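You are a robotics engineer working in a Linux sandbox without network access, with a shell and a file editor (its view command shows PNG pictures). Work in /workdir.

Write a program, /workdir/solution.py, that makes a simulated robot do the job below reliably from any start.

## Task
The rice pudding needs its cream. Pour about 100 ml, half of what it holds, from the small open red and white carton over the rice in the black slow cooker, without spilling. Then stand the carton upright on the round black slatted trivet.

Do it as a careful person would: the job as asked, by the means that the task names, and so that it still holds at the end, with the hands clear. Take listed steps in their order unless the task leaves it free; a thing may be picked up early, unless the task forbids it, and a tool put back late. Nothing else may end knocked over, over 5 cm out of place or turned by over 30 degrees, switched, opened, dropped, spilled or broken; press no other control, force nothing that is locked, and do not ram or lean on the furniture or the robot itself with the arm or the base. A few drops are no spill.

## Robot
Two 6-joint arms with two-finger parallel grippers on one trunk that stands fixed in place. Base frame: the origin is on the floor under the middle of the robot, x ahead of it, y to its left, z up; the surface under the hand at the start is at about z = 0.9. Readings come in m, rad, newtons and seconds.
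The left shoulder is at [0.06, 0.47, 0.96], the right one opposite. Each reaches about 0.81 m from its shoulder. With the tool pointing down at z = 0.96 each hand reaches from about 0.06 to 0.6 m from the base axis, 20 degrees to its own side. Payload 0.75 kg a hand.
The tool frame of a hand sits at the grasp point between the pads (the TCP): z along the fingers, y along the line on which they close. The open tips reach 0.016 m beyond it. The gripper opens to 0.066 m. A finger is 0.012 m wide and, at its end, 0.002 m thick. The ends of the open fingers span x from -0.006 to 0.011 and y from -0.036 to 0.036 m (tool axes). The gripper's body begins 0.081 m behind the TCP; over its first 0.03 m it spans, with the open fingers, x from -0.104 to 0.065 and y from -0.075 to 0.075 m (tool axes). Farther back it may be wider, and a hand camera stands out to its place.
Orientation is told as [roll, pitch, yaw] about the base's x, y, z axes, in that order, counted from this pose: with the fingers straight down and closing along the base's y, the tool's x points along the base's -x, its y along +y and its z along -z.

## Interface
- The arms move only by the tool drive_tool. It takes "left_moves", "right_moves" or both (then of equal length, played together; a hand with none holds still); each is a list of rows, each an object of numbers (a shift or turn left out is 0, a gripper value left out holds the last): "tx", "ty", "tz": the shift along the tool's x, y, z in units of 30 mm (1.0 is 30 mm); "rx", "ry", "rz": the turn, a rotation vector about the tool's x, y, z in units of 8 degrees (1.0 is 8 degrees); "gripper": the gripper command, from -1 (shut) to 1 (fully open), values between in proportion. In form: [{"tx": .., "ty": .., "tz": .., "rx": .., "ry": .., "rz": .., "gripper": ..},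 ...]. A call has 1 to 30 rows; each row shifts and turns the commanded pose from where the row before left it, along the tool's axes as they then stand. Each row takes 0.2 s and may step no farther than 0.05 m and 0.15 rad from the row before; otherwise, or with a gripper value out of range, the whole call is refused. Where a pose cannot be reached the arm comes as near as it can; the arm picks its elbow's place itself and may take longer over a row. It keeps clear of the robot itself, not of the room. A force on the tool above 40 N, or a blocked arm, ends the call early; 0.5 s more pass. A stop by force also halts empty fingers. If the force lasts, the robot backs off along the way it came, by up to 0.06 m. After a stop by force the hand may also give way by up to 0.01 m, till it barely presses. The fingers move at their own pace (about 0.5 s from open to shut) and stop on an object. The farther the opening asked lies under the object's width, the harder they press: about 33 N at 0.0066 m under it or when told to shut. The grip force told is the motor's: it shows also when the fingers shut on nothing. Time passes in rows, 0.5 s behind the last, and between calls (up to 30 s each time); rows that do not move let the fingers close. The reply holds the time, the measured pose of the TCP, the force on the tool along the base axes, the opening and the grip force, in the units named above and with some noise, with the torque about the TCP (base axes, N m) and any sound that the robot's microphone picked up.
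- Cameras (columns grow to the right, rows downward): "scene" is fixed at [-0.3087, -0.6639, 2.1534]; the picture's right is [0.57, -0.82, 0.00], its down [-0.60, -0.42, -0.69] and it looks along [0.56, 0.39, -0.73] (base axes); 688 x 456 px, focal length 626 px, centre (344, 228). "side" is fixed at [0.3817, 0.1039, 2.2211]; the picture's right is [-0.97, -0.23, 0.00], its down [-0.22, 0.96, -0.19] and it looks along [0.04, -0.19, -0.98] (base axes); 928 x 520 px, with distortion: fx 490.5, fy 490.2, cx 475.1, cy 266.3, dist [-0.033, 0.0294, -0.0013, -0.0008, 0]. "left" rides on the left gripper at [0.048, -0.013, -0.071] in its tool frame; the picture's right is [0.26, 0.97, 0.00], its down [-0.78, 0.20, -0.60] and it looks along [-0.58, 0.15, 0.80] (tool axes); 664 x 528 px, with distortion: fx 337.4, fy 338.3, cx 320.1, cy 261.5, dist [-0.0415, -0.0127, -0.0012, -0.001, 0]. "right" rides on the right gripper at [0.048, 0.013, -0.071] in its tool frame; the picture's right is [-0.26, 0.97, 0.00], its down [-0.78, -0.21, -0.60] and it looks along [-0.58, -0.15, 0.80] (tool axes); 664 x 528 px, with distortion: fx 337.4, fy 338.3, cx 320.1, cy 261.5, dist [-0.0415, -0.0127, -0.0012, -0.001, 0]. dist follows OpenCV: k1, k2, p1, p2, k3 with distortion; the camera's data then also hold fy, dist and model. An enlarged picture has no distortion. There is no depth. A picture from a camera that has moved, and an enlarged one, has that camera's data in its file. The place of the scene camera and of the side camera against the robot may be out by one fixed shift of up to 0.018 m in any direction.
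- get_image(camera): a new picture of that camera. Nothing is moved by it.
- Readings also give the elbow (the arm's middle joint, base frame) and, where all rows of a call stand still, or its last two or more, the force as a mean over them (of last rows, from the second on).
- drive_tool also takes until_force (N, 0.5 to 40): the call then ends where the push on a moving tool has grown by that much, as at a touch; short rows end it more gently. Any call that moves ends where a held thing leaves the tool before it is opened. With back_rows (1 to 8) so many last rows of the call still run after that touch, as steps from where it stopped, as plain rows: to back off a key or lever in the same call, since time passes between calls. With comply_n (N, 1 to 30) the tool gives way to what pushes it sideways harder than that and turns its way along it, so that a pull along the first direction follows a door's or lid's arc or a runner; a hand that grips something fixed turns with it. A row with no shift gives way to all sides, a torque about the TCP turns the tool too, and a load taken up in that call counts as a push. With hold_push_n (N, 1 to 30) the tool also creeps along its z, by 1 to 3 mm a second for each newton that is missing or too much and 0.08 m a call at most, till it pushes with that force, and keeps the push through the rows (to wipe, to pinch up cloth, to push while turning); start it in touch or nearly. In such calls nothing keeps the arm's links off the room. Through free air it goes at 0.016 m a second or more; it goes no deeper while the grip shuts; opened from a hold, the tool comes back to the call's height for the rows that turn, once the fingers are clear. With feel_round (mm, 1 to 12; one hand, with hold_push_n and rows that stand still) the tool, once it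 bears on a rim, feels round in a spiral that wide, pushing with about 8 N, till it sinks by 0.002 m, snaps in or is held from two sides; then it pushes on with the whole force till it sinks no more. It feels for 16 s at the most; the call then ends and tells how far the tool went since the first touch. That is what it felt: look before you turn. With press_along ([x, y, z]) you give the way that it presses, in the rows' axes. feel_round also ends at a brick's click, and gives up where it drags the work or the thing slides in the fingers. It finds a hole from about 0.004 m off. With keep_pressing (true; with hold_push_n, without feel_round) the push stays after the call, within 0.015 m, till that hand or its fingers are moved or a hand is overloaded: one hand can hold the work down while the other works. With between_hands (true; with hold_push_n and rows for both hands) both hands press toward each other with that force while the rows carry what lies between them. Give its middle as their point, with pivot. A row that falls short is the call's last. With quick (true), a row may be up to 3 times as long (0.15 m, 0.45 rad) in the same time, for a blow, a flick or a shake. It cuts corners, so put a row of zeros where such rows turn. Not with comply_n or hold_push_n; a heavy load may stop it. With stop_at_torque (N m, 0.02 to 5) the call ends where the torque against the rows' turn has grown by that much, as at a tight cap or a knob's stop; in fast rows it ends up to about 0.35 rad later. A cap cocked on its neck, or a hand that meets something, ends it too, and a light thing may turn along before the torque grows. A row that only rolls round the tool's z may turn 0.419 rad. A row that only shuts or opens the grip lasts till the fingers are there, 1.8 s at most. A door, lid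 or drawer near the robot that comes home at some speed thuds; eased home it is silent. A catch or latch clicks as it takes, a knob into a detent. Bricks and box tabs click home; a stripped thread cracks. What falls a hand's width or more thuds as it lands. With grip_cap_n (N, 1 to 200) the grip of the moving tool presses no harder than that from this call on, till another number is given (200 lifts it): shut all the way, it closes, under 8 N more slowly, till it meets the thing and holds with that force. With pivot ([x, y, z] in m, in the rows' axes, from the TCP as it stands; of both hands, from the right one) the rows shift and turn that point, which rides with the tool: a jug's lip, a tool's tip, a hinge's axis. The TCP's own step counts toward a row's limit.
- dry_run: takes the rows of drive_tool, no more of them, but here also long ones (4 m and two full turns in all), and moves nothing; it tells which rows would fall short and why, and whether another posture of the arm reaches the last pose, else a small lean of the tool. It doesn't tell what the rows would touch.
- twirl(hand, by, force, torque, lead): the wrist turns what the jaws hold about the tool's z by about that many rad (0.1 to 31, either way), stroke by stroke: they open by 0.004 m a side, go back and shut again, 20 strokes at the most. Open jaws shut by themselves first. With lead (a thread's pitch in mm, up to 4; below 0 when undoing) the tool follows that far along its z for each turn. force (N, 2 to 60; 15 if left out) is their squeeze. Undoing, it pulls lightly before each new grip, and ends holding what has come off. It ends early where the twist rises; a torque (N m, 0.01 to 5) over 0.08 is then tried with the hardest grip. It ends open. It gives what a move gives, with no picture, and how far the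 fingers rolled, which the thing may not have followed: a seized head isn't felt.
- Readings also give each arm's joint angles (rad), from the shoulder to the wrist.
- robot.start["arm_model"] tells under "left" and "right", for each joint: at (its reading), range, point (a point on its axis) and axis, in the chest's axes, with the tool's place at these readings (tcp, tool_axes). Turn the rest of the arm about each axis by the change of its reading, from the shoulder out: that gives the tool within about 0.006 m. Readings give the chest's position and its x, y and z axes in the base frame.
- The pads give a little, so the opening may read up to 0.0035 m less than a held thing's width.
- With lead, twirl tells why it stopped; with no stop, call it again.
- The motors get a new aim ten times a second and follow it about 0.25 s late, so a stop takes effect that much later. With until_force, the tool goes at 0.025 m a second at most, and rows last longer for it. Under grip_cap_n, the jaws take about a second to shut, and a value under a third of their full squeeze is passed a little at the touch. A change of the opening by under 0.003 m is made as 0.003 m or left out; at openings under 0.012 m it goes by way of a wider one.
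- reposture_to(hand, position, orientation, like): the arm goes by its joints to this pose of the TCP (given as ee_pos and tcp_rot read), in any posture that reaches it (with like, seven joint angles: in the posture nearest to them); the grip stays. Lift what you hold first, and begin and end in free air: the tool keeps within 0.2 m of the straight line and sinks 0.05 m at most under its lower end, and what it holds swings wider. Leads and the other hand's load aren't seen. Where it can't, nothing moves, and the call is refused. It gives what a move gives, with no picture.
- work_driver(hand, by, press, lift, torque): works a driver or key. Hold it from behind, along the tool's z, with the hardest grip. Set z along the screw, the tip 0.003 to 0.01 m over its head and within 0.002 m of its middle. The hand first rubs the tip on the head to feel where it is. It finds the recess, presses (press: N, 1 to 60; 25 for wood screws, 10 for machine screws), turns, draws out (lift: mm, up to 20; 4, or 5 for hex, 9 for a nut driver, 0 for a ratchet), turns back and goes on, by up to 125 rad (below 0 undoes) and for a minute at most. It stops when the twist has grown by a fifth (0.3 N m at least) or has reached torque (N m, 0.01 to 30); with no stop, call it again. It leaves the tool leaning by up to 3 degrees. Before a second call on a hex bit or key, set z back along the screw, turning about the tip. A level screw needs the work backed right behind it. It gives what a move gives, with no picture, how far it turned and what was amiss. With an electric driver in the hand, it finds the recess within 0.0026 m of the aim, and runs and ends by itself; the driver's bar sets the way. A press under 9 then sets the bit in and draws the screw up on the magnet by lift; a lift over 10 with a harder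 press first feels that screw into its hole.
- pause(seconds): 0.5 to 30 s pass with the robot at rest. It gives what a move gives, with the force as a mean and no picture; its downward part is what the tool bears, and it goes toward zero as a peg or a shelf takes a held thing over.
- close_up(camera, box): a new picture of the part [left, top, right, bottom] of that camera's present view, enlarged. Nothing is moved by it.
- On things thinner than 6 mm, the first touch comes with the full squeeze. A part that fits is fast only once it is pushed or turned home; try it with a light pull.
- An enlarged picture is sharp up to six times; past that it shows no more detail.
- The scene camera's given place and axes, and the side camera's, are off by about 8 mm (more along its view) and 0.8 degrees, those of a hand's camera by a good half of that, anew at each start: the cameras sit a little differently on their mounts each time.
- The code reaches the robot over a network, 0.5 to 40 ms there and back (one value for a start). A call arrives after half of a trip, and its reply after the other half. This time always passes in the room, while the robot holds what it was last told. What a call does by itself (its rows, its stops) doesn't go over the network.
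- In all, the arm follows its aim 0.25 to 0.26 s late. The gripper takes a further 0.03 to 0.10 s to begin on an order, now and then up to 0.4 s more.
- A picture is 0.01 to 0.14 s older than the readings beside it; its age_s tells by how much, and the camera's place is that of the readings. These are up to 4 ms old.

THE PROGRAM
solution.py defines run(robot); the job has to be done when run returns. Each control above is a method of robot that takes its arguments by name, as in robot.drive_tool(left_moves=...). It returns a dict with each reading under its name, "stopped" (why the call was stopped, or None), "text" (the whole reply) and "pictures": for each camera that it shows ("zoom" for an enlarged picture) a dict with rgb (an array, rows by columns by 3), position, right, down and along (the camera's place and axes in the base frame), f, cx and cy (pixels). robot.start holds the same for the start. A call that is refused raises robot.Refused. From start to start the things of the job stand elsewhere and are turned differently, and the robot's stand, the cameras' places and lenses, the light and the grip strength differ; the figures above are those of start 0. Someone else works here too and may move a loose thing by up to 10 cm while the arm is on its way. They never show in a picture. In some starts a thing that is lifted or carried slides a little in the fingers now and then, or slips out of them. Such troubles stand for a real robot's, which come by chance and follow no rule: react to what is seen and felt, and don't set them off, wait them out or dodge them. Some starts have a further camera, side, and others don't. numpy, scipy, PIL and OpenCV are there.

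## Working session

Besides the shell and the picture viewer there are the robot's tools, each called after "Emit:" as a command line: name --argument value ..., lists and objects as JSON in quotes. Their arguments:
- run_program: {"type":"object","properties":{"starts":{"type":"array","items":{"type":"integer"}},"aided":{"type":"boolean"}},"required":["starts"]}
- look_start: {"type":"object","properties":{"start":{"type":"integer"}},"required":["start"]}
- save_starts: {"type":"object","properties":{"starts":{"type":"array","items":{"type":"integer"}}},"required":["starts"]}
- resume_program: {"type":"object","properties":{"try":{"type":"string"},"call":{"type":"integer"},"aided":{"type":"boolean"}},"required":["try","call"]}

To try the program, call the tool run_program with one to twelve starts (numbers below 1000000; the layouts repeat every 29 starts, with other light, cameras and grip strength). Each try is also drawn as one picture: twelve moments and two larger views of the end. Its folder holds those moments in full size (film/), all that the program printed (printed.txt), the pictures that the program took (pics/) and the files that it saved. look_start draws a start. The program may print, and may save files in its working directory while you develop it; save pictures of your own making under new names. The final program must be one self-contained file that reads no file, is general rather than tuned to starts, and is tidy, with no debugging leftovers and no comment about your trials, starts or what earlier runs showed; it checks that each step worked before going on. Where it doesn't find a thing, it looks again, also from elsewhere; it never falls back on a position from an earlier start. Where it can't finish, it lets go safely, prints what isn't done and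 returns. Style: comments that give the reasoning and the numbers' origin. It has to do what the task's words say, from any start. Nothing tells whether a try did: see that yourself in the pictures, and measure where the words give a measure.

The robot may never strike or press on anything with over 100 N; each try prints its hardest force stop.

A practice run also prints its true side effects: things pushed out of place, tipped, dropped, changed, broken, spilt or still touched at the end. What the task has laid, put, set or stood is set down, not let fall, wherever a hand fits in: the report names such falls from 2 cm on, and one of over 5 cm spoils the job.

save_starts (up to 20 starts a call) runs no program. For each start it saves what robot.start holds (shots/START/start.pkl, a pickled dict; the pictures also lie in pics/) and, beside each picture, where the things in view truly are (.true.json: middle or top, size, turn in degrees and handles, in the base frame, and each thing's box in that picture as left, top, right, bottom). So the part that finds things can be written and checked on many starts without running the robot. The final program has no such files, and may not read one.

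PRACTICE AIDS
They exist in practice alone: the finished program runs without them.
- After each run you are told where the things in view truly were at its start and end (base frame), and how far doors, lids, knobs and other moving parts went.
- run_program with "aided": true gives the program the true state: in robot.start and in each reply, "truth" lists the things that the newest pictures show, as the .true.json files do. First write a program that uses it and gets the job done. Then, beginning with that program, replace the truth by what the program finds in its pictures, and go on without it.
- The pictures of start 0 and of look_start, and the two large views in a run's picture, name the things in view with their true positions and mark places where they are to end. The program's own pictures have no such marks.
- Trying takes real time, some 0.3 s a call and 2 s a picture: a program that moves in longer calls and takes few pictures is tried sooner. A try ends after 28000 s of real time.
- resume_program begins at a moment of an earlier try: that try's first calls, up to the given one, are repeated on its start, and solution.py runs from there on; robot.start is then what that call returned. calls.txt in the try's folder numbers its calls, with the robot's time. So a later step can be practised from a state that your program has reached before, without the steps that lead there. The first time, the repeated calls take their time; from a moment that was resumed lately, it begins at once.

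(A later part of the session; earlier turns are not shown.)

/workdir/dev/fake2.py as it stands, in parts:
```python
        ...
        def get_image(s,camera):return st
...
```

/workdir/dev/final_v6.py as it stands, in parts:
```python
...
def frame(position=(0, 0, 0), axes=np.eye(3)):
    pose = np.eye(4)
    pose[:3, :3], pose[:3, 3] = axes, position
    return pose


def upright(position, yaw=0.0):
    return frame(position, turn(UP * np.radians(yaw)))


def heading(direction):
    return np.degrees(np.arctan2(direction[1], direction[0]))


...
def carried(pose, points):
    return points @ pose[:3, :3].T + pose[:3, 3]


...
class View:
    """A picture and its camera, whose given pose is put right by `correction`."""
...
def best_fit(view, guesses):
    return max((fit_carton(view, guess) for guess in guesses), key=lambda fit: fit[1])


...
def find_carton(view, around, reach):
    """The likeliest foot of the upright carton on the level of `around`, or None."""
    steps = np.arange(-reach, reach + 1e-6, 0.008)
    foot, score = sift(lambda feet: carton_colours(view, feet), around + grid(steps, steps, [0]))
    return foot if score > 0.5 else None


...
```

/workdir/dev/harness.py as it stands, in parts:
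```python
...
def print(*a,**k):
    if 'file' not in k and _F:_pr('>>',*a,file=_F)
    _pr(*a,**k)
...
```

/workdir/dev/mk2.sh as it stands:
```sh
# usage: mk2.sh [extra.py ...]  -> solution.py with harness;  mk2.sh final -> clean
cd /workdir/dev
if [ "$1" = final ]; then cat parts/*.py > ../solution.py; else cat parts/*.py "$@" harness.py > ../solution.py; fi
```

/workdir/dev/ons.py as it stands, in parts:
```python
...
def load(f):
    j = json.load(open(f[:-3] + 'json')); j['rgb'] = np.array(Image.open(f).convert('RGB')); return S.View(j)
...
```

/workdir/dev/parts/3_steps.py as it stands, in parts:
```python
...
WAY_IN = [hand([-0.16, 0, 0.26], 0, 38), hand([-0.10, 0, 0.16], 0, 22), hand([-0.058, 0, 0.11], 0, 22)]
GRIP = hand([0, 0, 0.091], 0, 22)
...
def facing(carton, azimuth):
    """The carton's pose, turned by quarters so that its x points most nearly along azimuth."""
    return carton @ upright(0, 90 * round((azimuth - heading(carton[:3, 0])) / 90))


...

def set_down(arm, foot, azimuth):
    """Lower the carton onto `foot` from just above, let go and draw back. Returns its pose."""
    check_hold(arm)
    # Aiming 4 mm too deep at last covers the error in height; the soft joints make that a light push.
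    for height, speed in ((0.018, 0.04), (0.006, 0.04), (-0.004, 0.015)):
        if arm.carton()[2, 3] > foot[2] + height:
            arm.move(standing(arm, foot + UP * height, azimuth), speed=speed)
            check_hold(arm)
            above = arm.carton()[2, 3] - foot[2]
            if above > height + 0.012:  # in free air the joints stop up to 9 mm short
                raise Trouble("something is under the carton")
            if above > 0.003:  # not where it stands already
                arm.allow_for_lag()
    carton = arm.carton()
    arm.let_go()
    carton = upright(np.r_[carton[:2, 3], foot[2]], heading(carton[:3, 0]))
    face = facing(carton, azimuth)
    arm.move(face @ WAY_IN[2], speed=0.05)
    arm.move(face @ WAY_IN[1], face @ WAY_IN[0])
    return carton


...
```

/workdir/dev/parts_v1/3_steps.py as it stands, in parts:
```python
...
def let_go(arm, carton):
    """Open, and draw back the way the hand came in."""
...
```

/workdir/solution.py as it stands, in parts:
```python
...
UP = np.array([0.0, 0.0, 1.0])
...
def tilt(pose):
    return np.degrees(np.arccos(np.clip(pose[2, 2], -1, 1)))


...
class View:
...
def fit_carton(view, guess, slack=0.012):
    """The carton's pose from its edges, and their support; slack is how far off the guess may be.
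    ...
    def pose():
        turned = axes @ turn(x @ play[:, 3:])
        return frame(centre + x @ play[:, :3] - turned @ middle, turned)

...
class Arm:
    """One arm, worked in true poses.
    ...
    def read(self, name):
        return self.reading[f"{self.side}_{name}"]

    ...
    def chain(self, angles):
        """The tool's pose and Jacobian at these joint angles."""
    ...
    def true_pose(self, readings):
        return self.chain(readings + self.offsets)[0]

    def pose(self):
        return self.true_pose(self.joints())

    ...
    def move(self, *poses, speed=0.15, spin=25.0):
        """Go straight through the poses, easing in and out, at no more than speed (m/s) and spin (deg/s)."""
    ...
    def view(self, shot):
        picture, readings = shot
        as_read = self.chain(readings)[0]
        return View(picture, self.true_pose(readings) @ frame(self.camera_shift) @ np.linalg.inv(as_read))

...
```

View /workdir/dev/m_4005b.png

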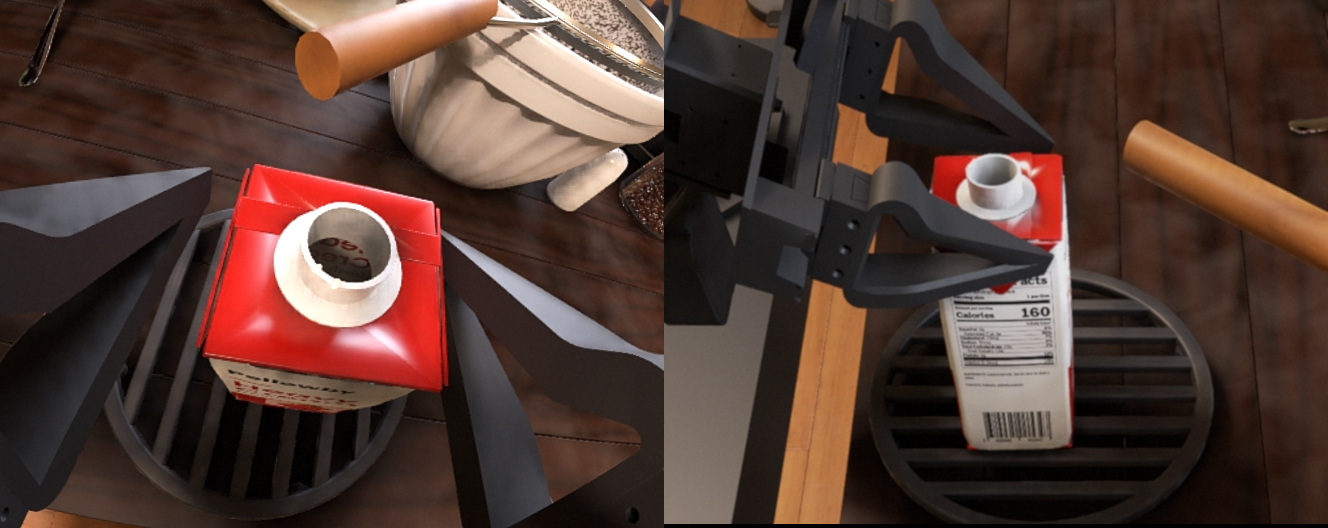

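```bash
cd /workdir && cat runs/046_start4005/pics/158_left.json; echo; cat runs/045_start4005/pics/154_left.json; echo; cat > dev/rel.py <<'E'
import sys, json, numpy as np
sys.path.insert(0,'/workdir/dev')
import final_v6 as S
from PIL import Image
np.set_printoptions(suppress=True, precision=4, linewidth=200)
def pic(f):
    j=json.load(open(f+'.json')); j['rgb']=np.array(Image.open(f+'.png').convert('RGB')); return j
if __name__=='__main__':
  for f in ['runs/045_start4005/pics/147_left','runs/045_start4005/pics/149_left','runs/045_start4005/pics/151_left','runs/045_start4005/pics/154_left','runs/046_start4005/pics/158_left','runs/045_start4005/pics/158_left']:
    p=pic(f); v=S.View(p)
    best=None
    if '045' in f and '158' in f:
        gs=[S.upright([0.342+dx,0.161+dy,0.918],y) for dx in(0,.015) for dy in (-.01,0.01) for y in (-27,63)]
    else:
        gs=[S.upright([0.36+dx,0.172+dy,p['position'][2]-0.19+dz],y) for dx in(-.01,0.01) for dy in (-.01,0.01) for dz in(0,) for y in (0,90)]
    c,q=S.best_fit(v,gs)
    print(f[5:], 'q%.2f'%q,'foot',c[:3,3],'top',S.carried(c,S.UP*S.TOP),'axis',np.degrees(c[:2,2]).round(1),'yaw',round(S.heading(c[:3,0]),1))
E
python3 dev/rel.py
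```

```text
{"position": [0.3169, 0.1845, 1.1162], "right": [0.1101, -0.9693, 0.2202], "down": [-0.8676, -0.2017, -0.4544], "along": [0.4848, -0.1411, -0.8631], "f": 337.4, "cx": 320.1, "cy": 261.5, "fy": 338.3, "dist": [-0.0415, -0.0127, -0.0012, -0.001, 0], "model": "radial", "age_s": 0.016}
{"position": [0.3168, 0.1846, 1.1163], "right": [0.1106, -0.9683, 0.2241], "down": [-0.8666, -0.2043, -0.4552], "along": [0.4865, -0.1438, -0.8617], "f": 337.4, "cx": 320.1, "cy": 261.5, "fy": 338.3, "dist": [-0.0415, -0.0127, -0.0012, -0.001, 0], "model": "radial", "age_s": 0.036}
045_start4005/pics/147_left q0.60 foot [0.3598 0.161  0.9481] top [0.3633 0.1714 1.068 ] axis [1.6 5. ] yaw -0.6
045_start4005/pics/149_left q0.59 foot [0.3607 0.1603 0.9485] top [0.3641 0.1722 1.0684] axis [1.6 5.6] yaw -0.2
045_start4005/pics/151_left q0.59 foot [0.3605 0.164  0.9355] top [0.3632 0.1751 1.0554] axis [1.3 5.3] yaw 0.1
045_start4005/pics/154_left q0.60 foot [0.3614 0.1626 0.9247] top [0.364  0.1734 1.0446] axis [1.2 5.2] yaw -0.1
046_start4005/pics/158_left q0.64 foot [0.3607 0.1619 0.9236] top [0.3576 0.1682 1.0439] axis [-1.4  3. ] yaw -0.0
045_start4005/pics/158_left q0.64 foot [0.3507 0.1667 0.9258] top [0.3491 0.1657 1.0463] axis [-0.8 -0.5] yaw -27.5
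```

```bash
cd /workdir && cat > dev/rel2.py <<'E'
import sys, json, glob, numpy as np
sys.path.insert(0,'/workdir/dev')
import final_v6 as S
from rel import pic
np.set_printoptions(suppress=True, precision=4, linewidth=200)
def tool_of(p, side='left'):
    s=-1 if side=='left' else 1
    Rt=np.array([[-s*0.26,0.97,0.0],[-0.78,-s*0.205,-0.60],[-0.58,-s*0.15,0.80]]).T
    u,_,vt=np.linalg.svd(Rt); Rt=u@vt
    cam=S.frame(p['position'],np.array([p['right'],p['down'],p['along']]).T)
    return cam@np.linalg.inv(S.frame([0.048,s*0.013,-0.071],Rt))
if __name__=='__main__':
  d='runs/045_start4005/pics/'
  for f in [d+n+'_left' for n in '122 124 127 129 133 135 137 138 142 145 147 149 151 154'.split()]+['runs/046_start4005/pics/158_left']:
    p=pic(f); v=S.View(p); T=tool_of(p)
    n=int(f[-8:-5])
    if n>=133:
        gs=[T@np.linalg.inv(S.frame([0,0,dz])@S.GRIP)@S.upright(0,y) for dz in(0,.01,.02) for y in (0,90)]
    else:
        foot=S.find_carton(v,np.array([0.36,0,0.9]),0.15)
        gs=[S.upright(foot,y) for y in range(0,180,30)]
    c,q=S.best_fit(v,gs); h=np.linalg.inv(T)@c; g=np.linalg.inv(h)
    print(n,'q%.2f'%q,'axis as read',np.degrees(c[:2,2]).round(1),'side in tool %.1f'%np.degrees(h[1,2]),'tool y up %.1f'%np.degrees(T[2,1]),'tcp in carton',(g[:3,3]*1000).round(1),'az %.0f'%S.heading(T[:3,2]))
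E
cd dev && sed -i "s#d='runs#d='/workdir/runs#; s#\['runs/046#['/workdir/runs/046#" rel2.py && python3 rel2.py
```

```text
122 q0.63 axis as read [-1.1 -1.2] side in tool 13.3 tool y up 11.6 tcp in carton [-177.1   77.2  329. ] az -45
124 q0.64 axis as read [-1.3 -0.5] side in tool -0.9 tool y up -1.8 tcp in carton [159.7  -1.5 261.7] az -17
127 q0.62 axis as read [-2.  -0.3] side in tool -0.2 tool y up -1.1 tcp in carton [102.4   2.8 164.6] az -18
129 q0.57 axis as read [-1.9 -0.4] side in tool -0.1 tool y up -1.2 tcp in carton [ 60.8  -0.5 115.6] az -19
133 q0.58 axis as read [-2.1 -1.2] side in tool 0.4 tool y up -1.4 tcp in carton [-3.  -0.1 94.6] az -19
135 q0.56 axis as read [-1.4 -1.8] side in tool 0.4 tool y up -1.8 tcp in carton [-3.  -0.1 94.6] az -18
137 q0.55 axis as read [-2.2 -0.4] side in tool 0.4 tool y up -0.7 tcp in carton [-3.  -0.1 94.5] az -18
138 q0.56 axis as read [-2.2 -0.4] side in tool 0.4 tool y up -0.6 tcp in carton [-3.  -0.1 94.6] az -18
142 q0.61 axis as read [-3.9  6.4] side in tool -5.7 tool y up 0.6 tcp in carton [ -2.7  -1.  118.6] az -1
145 q0.61 axis as read [1.6 4.8] side in tool -5.7 tool y up -0.8 tcp in carton [ -2.7  -1.  118.7] az 0
147 q0.61 axis as read [1.6 5. ] side in tool -5.7 tool y up -0.7 tcp in carton [ -2.7  -1.  118.7] az 0
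149 q0.61 axis as read [1.5 5.7] side in tool -5.6 tool y up 0.0 tcp in carton [ -2.8  -1.  118.7] az 0
151 q0.61 axis as read [1.3 5.3] side in tool -5.7 tool y up -0.4 tcp in carton [ -2.7  -0.9 118.6] az 1
154 q0.61 axis as read [1.3 5.2] side in tool -5.7 tool y up -0.5 tcp in carton [ -2.7  -1.  118.6] az 0
158 q0.65 axis as read [-1.4  3. ] side in tool -3.7 tool y up -0.7 tcp in carton [  3.5   4.3 119.5] az 0
```

```bash
cd /workdir && python3 - <<'E'
p='dev/parts/3_steps.py'
s=open(p).read()
old='''def set_down(arm, foot, azimuth):
'''
new='''def centre_on(arm, carton, azimuth):
    """Centre the open fingers on the carton, and return its pose. One that has slid may hang askew;
    let go, it rights itself against a finger, which would drag it along on the way back."""
    for _ in range(4):
        seen, quality = fit_carton(arm.view(arm.snap()), carton, slack=0.004)
        if quality < 0.42:
            break
        carton, face = seen, facing(seen, azimuth)
        aside = carried(np.linalg.inv(face), arm.pose()[:3, 3])[1]
        if abs(aside) < 0.0025:  # a finger touches at 4.5 mm
            break
        arm.move(frame(-np.clip(aside, -0.0045, 0.0045) * face[:3, 1]) @ arm.true_pose(arm.goal), speed=0.02)
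    return carton


def set_down(arm, foot, azimuth):
'''
assert s.count(old)==1
s=s.replace(old,new)
old='''    arm.let_go()
    carton = upright(np.r_[carton[:2, 3], foot[2]], heading(carton[:3, 0]))
'''
new='''    arm.let_go()
    carton = centre_on(arm, carton, azimuth)
    carton = upright(np.r_[carried(carton, GRIP[:3, 3])[:2], foot[2]], heading(carton[:3, 0]))
'''
assert s.count(old)==1
s=s.replace(old,new)
open(p,'w').write(s)
E
cat > dev/centre_test.py <<'E'


def run(robot):
    arm = Arm(robot, "left")
    arm.finger_views = [None] * 4
    print("cam", arm.camera_shift)
    arm.sent = arm.chain(arm.goal + arm.lead)[0]
    snap = arm.snap
    def tell(tag):
        r = robot.get_image(camera="right")
        print(tag, arm.pose()[:3, 3].round(4), [(t["centre"], t["yaw"], t["tilt"]) for t in r.get("truth") or [] if "cream carton" in t["name"]])
    def snap2():
        tell("snap"); return snap()
    arm.snap = snap2
    fit = fit_carton
    def fit2(*a, **k):
        c, q = fit(*a, **k); print("  fit q%.2f" % q, (carried(np.linalg.inv(facing(c, 0)), arm.pose()[:3, 3]) * 1000).round(1), "tilt %.1f" % tilt(c)); return c, q
    globals()["fit_carton"] = fit2
    tcp = arm.pose()[:3, 3]
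    foot = tcp - UP * 0.1186
    carton = centre_on(arm, upright(foot + [0.0027, 0, 0], 0), 0)
    carton = upright(np.r_[carried(carton, GRIP[:3, 3])[:2], foot[2]], heading(carton[:3, 0]))
    face = facing(carton, 0)
    arm.move(face @ WAY_IN[2], speed=0.05)
    tell("back")
    arm.move(face @ WAY_IN[1], face @ WAY_IN[0])
    tell("up"); snap()
E
cat dev/parts/*.py dev/centre_test.py > solution.py; python3 -c "import ast;ast.parse(open('solution.py').read())"
```

```text
(no output)
```

Emit:
resume_program --try "045_start4005" --call 131 --aided true

```text
start 4005: the program crashed; ended at 175 s after 0 calls; force stops 0; side effects: cream carton is still touched; picture: runs/047_start4005/film.png
truly, at the start (base frame, m): heavy cream carton middle [0.39, -0.05, 0.966], turned -90.0 degrees; stoneware crock middle [0.75, -0.35, 1.008], turned -90.0 degrees; trivet middle [0.363, 0.175, 0.909], turned 0.0 degrees; lid middle [0.33, -0.25, 0.905], turned -90.0 degrees; stoneware jug middle [0.62, -0.556, 0.993], turned 94.0 degrees; measuring cup middle [0.62, 0.54, 0.926], turned -15.0 degrees; slow cooker dial middle [0.603, -0.35, 0.943], turned to 0.0 degrees (shut 0.0, open 180.0); spoon middle [0.61, 0.42, 0.909], turned 10.0 degrees; top drawer middle [0.495, 0.475, 0.778], slid to 0.0 (shut 0.0, open 0.465); cinnamon sugar jar middle [0.594, -0.23, 0.981], turned -90.0 degrees
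truly, at the end (base frame, m): heavy cream carton middle [0.352, 0.165, 0.986], turned -89.0 degrees; stoneware crock middle [0.75, -0.35, 1.008], turned -90.0 degrees; trivet middle [0.363, 0.175, 0.909], turned 0.0 degrees; mesh strainer middle [0.57, 0.059, 1.018], turned -38.0 degrees; mixing bowl middle [0.611, 0.026, 0.974], turned -90.0 degrees; cinnamon sugar jar middle [0.594, -0.23, 0.981], turned -90.0 degrees; salt shaker middle [0.566, -0.094, 0.935], turned -90.0 degrees; lid middle [0.33, -0.25, 0.905], turned -90.0 degrees; wooden spoon middle [0.703, -0.29, 1.042], turned -5.0 degrees; spoon middle [0.61, 0.42, 0.909], turned 10.0 degrees; top drawer middle [0.495, 0.475, 0.778], slid to 0.0 (shut 0.0, open 0.465); slow cooker dial middle [0.603, -0.35, 0.943], turned to 0.0 degrees (shut 0.0, open 180.0); cork stopper middle [0.747, -0.061, 0.974], turned -60.0 degrees
truly, parts that move: slow cooker dial turns from 0 (shut) to 180 (open) degrees: 0 at the start, 0 to 0 on the way, 0 at the end; top drawer slides from 0 (shut) to 465 (open) mm: 0 at the start, 0 to 0 on the way, 0 at the end
Traceback (most recent call last):
  File "solution.py", line 1067, in run
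    arm = Arm(robot, "left")
  File "solution.py", line 433, in __init__
    self.note_fingers(robot.start["pictures"][side])
                      ~~~~~~~~~~~~~~~~~~~~~~~^^^^^^
KeyError: 'left'
```

```bash
cd /workdir && cp dev/final_v6.py solution.py
```

```text
(no output)
```

```bash
cd /workdir && python3 - <<'E'
p='dev/centre_test.py'
s=open(p).read()
s=s.replace('''    arm = Arm(robot, "left")
''','''    robot.start["pictures"] = robot.get_image(camera="left")["pictures"]
    arm = Arm(robot, "left")
''')
open(p,'w').write(s)
E
cat dev/parts/*.py dev/centre_test.py > solution.py
```

```text
(no output)
```

Emit:
resume_program --try "045_start4005" --call 131 --aided true

```text
start 4005: the program ran to its end; ended at 185 s after 17 calls; force stops 0; side effects: none; picture: runs/048_start4005/film.png
truly, at the start (base frame, m): heavy cream carton middle [0.39, -0.05, 0.966], turned -90.0 degrees; stoneware crock middle [0.75, -0.35, 1.008], turned -90.0 degrees; trivet middle [0.363, 0.175, 0.909], turned 0.0 degrees; lid middle [0.33, -0.25, 0.905], turned -90.0 degrees; stoneware jug middle [0.62, -0.556, 0.993], turned 94.0 degrees; measuring cup middle [0.62, 0.54, 0.926], turned -15.0 degrees; slow cooker dial middle [0.603, -0.35, 0.943], turned to 0.0 degrees (shut 0.0, open 180.0); spoon middle [0.61, 0.42, 0.909], turned 10.0 degrees; top drawer middle [0.495, 0.475, 0.778], slid to 0.0 (shut 0.0, open 0.465); cinnamon sugar jar middle [0.594, -0.23, 0.981], turned -90.0 degrees
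truly, at the end (base frame, m): heavy cream carton middle [0.353, 0.161, 0.984], turned -88.0 degrees; stoneware crock middle [0.75, -0.35, 1.008], turned -90.0 degrees; trivet middle [0.363, 0.175, 0.909], turned 0.0 degrees; mesh strainer middle [0.57, 0.059, 1.018], turned -38.0 degrees; cinnamon sugar jar middle [0.594, -0.23, 0.981], turned -90.0 degrees; salt shaker middle [0.566, -0.094, 0.935], turned -90.0 degrees; lid middle [0.33, -0.25, 0.905], turned -90.0 degrees; mixing bowl middle [0.611, 0.026, 0.974], turned -90.0 degrees; wooden spoon middle [0.703, -0.29, 1.042], turned -5.0 degrees; slow cooker dial middle [0.603, -0.35, 0.943], turned to 0.0 degrees (shut 0.0, open 180.0); cork stopper middle [0.747, -0.061, 0.974], turned -60.0 degrees
truly, parts that move: slow cooker dial turns from 0 (shut) to 180 (open) degrees: 0 at the start, 0 to 0 on the way, 0 at the end; top drawer slides from 0 (shut) to 465 (open) mm: 0 at the start, 0 to 0 on the way, 0 at the end
cam [ 0.00264801  0.00094217 -0.00444034]
snap [0.3613 0.1723 1.042 ] [([0.352, 0.165, 0.986], -89.0, 4)]
  fit q0.63 [  6.4   5.4 114.5] tilt 3.3
snap [0.3625 0.1685 1.0345] [([0.353, 0.163, 0.985], -88.0, 2)]
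  fit q0.64 [  7.1   6.2 107.3] tilt 1.6
snap [0.363  0.164  1.0353] [([0.353, 0.161, 0.984], -88.0, 0)]
  fit q0.64 [  7.5   4.7 108.7] tilt 1.4
snap [0.3633 0.1599 1.035 ] [([0.353, 0.161, 0.984], -88.0, 0)]
  fit q0.64 [  7.6   0.6 108.1] tilt 1.3
back [0.2998 0.1587 1.0269] [([0.353, 0.161, 0.984], -88.0, 0)]
up [0.1963 0.1559 1.1763] [([0.353, 0.161, 0.984], -88.0, 0)]
```

```bash
cd /workdir && cp dev/final_v6.py solution.py
```

```text
(no output)
```

```bash
cd /workdir && cp dev/parts_v6/3_steps.py dev/parts/3_steps.py && python3 - <<'E'
p='dev/parts/3_steps.py'
s=open(p).read()
old='''def set_down(arm, foot, azimuth):
'''
new='''def centre_on(arm, carton, azimuth):
    """Centre the open fingers on the standing carton, and return its pose.

    One that has slid may hang askew. Let go, it rights itself against a finger, which would drag it
    along on the way back. Each round gives it 4.5 mm, or 2 degrees, more room.
    """
    for _ in range(6):
        seen, quality = fit_carton(arm.view(arm.snap()), carton, slack=0.004)
        if quality < 0.42:
            break
        # Near the pads it is seen best, so its place is taken at their height.
        carton = upright(carried(seen, GRIP[:3, 3]) - GRIP[:3, 3], heading(seen[:3, 0]))
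        left = facing(carton, azimuth)[:3, 1]
        aside = (carton - arm.pose())[:3, 3] @ left
        if abs(aside) < 0.0025:  # a finger touches at 4.5 mm
            break
        arm.move(frame(np.clip(aside, -0.0045, 0.0045) * left) @ arm.true_pose(arm.goal), speed=0.02)
    return carton


def set_down(arm, foot, azimuth):
'''
assert s.count(old)==1
s=s.replace(old,new)
old='''    carton = upright(np.r_[carton[:2, 3], foot[2]], heading(carton[:3, 0]))
'''
new='''    carton = centre_on(arm, upright(carton[:3, 3], heading(carton[:3, 0])), azimuth)
    carton[2, 3] = foot[2]
'''
assert s.count(old)==1
s=s.replace(old,new)
open(p,'w').write(s)
p='dev/centre_test.py'
s=open(p).read()
s=s.replace('''    carton = upright(np.r_[carried(carton, GRIP[:3, 3])[:2], foot[2]], heading(carton[:3, 0]))
''','''    carton[2, 3] = foot[2]
''')
open(p,'w').write(s)
E
diff dev/parts_v6/3_steps.py dev/parts/3_steps.py; cat dev/parts/*.py dev/centre_test.py > solution.py
```

```text
183a184,203
> def centre_on(arm, carton, azimuth):
>     """Centre the open fingers on the standing carton, and return its pose.
> 
>     One that has slid may hang askew. Let go, it rights itself against a finger, which would drag it
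>     along on the way back. Each round gives it 4.5 mm, or 2 degrees, more room.
>     """
>     for _ in range(6):
>         seen, quality = fit_carton(arm.view(arm.snap()), carton, slack=0.004)
>         if quality < 0.42:
>             break
>         # Near the pads it is seen best, so its place is taken at their height.
>         carton = upright(carried(seen, GRIP[:3, 3]) - GRIP[:3, 3], heading(seen[:3, 0]))
>         left = facing(carton, azimuth)[:3, 1]
>         aside = (carton - arm.pose())[:3, 3] @ left
>         if abs(aside) < 0.0025:  # a finger touches at 4.5 mm
>             break
>         arm.move(frame(np.clip(aside, -0.0045, 0.0045) * left) @ arm.true_pose(arm.goal), speed=0.02)
>     return carton
> 
> 
199c219,220
<     carton = upright(np.r_[carton[:2, 3], foot[2]], heading(carton[:3, 0]))
---
>     carton = centre_on(arm, upright(carton[:3, 3], heading(carton[:3, 0])), azimuth)
>     carton[2, 3] = foot[2]
```

Emit:
resume_program --try "045_start4005" --call 131 --aided true

```text
start 4005: the program ran to its end; ended at 185 s after 17 calls; force stops 0; side effects: none; picture: runs/049_start4005/film.png
truly, at the start (base frame, m): heavy cream carton middle [0.39, -0.05, 0.966], turned -90.0 degrees; stoneware crock middle [0.75, -0.35, 1.008], turned -90.0 degrees; trivet middle [0.363, 0.175, 0.909], turned 0.0 degrees; lid middle [0.33, -0.25, 0.905], turned -90.0 degrees; stoneware jug middle [0.62, -0.556, 0.993], turned 94.0 degrees; measuring cup middle [0.62, 0.54, 0.926], turned -15.0 degrees; slow cooker dial middle [0.603, -0.35, 0.943], turned to 0.0 degrees (shut 0.0, open 180.0); spoon middle [0.61, 0.42, 0.909], turned 10.0 degrees; top drawer middle [0.495, 0.475, 0.778], slid to 0.0 (shut 0.0, open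 0.465); cinnamon sugar jar middle [0.594, -0.23, 0.981], turned -90.0 degrees
truly, at the end (base frame, m): heavy cream carton middle [0.353, 0.161, 0.984], turned -89.0 degrees; stoneware crock middle [0.75, -0.35, 1.008], turned -90.0 degrees; trivet middle [0.363, 0.175, 0.909], turned 0.0 degrees; mesh strainer middle [0.57, 0.059, 1.018], turned -38.0 degrees; cinnamon sugar jar middle [0.594, -0.23, 0.981], turned -90.0 degrees; salt shaker middle [0.566, -0.094, 0.935], turned -90.0 degrees; lid middle [0.33, -0.25, 0.905], turned -90.0 degrees; mixing bowl middle [0.611, 0.026, 0.974], turned -90.0 degrees; wooden spoon middle [0.703, -0.29, 1.042], turned -5.0 degrees; slow cooker dial middle [0.603, -0.35, 0.943], turned to 0.0 degrees (shut 0.0, open 180.0); cork stopper middle [0.747, -0.061, 0.974], turned -60.0 degrees
truly, parts that move: slow cooker dial turns from 0 (shut) to 180 (open) degrees: 0 at the start, 0 to 0 on the way, 0 at the end; top drawer slides from 0 (shut) to 465 (open) mm: 0 at the start, 0 to 0 on the way, 0 at the end
cam [ 0.00264801  0.00094217 -0.00444034]
snap [0.3613 0.1723 1.042 ] [([0.352, 0.165, 0.986], -89.0, 4)]
  fit q0.63 [  6.4   5.4 114.5] tilt 3.3
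snap [0.3627 0.1682 1.0351] [([0.353, 0.163, 0.985], -89.0, 2)]
  fit q0.64 [  7.3   5.9 108. ] tilt 1.5
snap [0.363  0.164  1.0353] [([0.353, 0.161, 0.984], -89.0, 0)]
  fit q0.64 [  7.4   4.7 108.6] tilt 1.4
snap [0.3634 0.1599 1.0349] [([0.353, 0.161, 0.984], -89.0, 0)]
  fit q0.64 [  8.    0.7 108. ] tilt 1.4
back [0.2989 0.1593 1.0257] [([0.353, 0.161, 0.984], -89.0, 0)]
up [0.1961 0.1567 1.1769] [([0.353, 0.161, 0.984], -89.0, 0)]
```

```bash
cd /workdir && cp dev/final_v6.py solution.py; python3 dev/chk37.py 045
```

```text
4001 one-degree steps 22 last pause call 79
4002 one-degree steps 23 last pause call 81
4003 one-degree steps 24 last pause call 121
4004 one-degree steps 22 last pause call 79
4005 one-degree steps 22 last pause call 79
4006 one-degree steps 21 last pause call 78
4007 one-degree steps 22 last pause call 79
4008 one-degree steps 22 last pause call 104
4009 one-degree steps 22 last pause call 79
4010 one-degree steps 23 last pause call 81
4011 one-degree steps 21 last pause call 78
4012 one-degree steps 22 last pause call 79
```

View /workdir/dev/m_045.png

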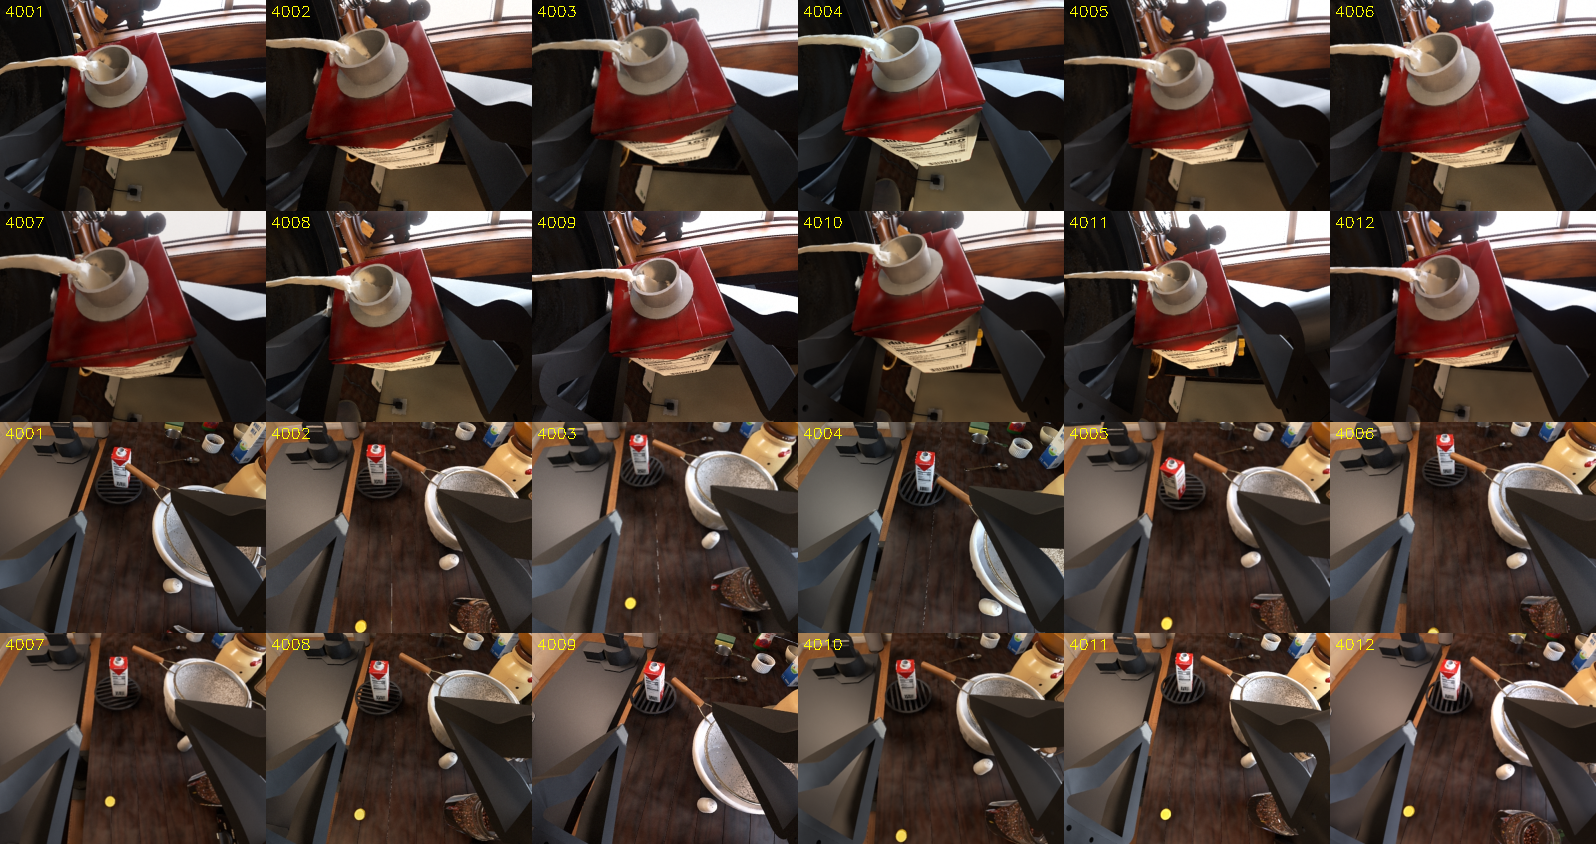

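```bash
cd /workdir && sh dev/mk2.sh final && cp solution.py dev/final_v7.py && cp -r dev/parts dev/parts_v7 && python3 -m pyflakes solution.py 2>&1 | head; awk 'length>120' solution.py | wc -l; diff dev/final_v6.py solution.py | wc -l; ls runs | grep -c start50
```

```text
python3.13: No module named pyflakes
0
26
0
```

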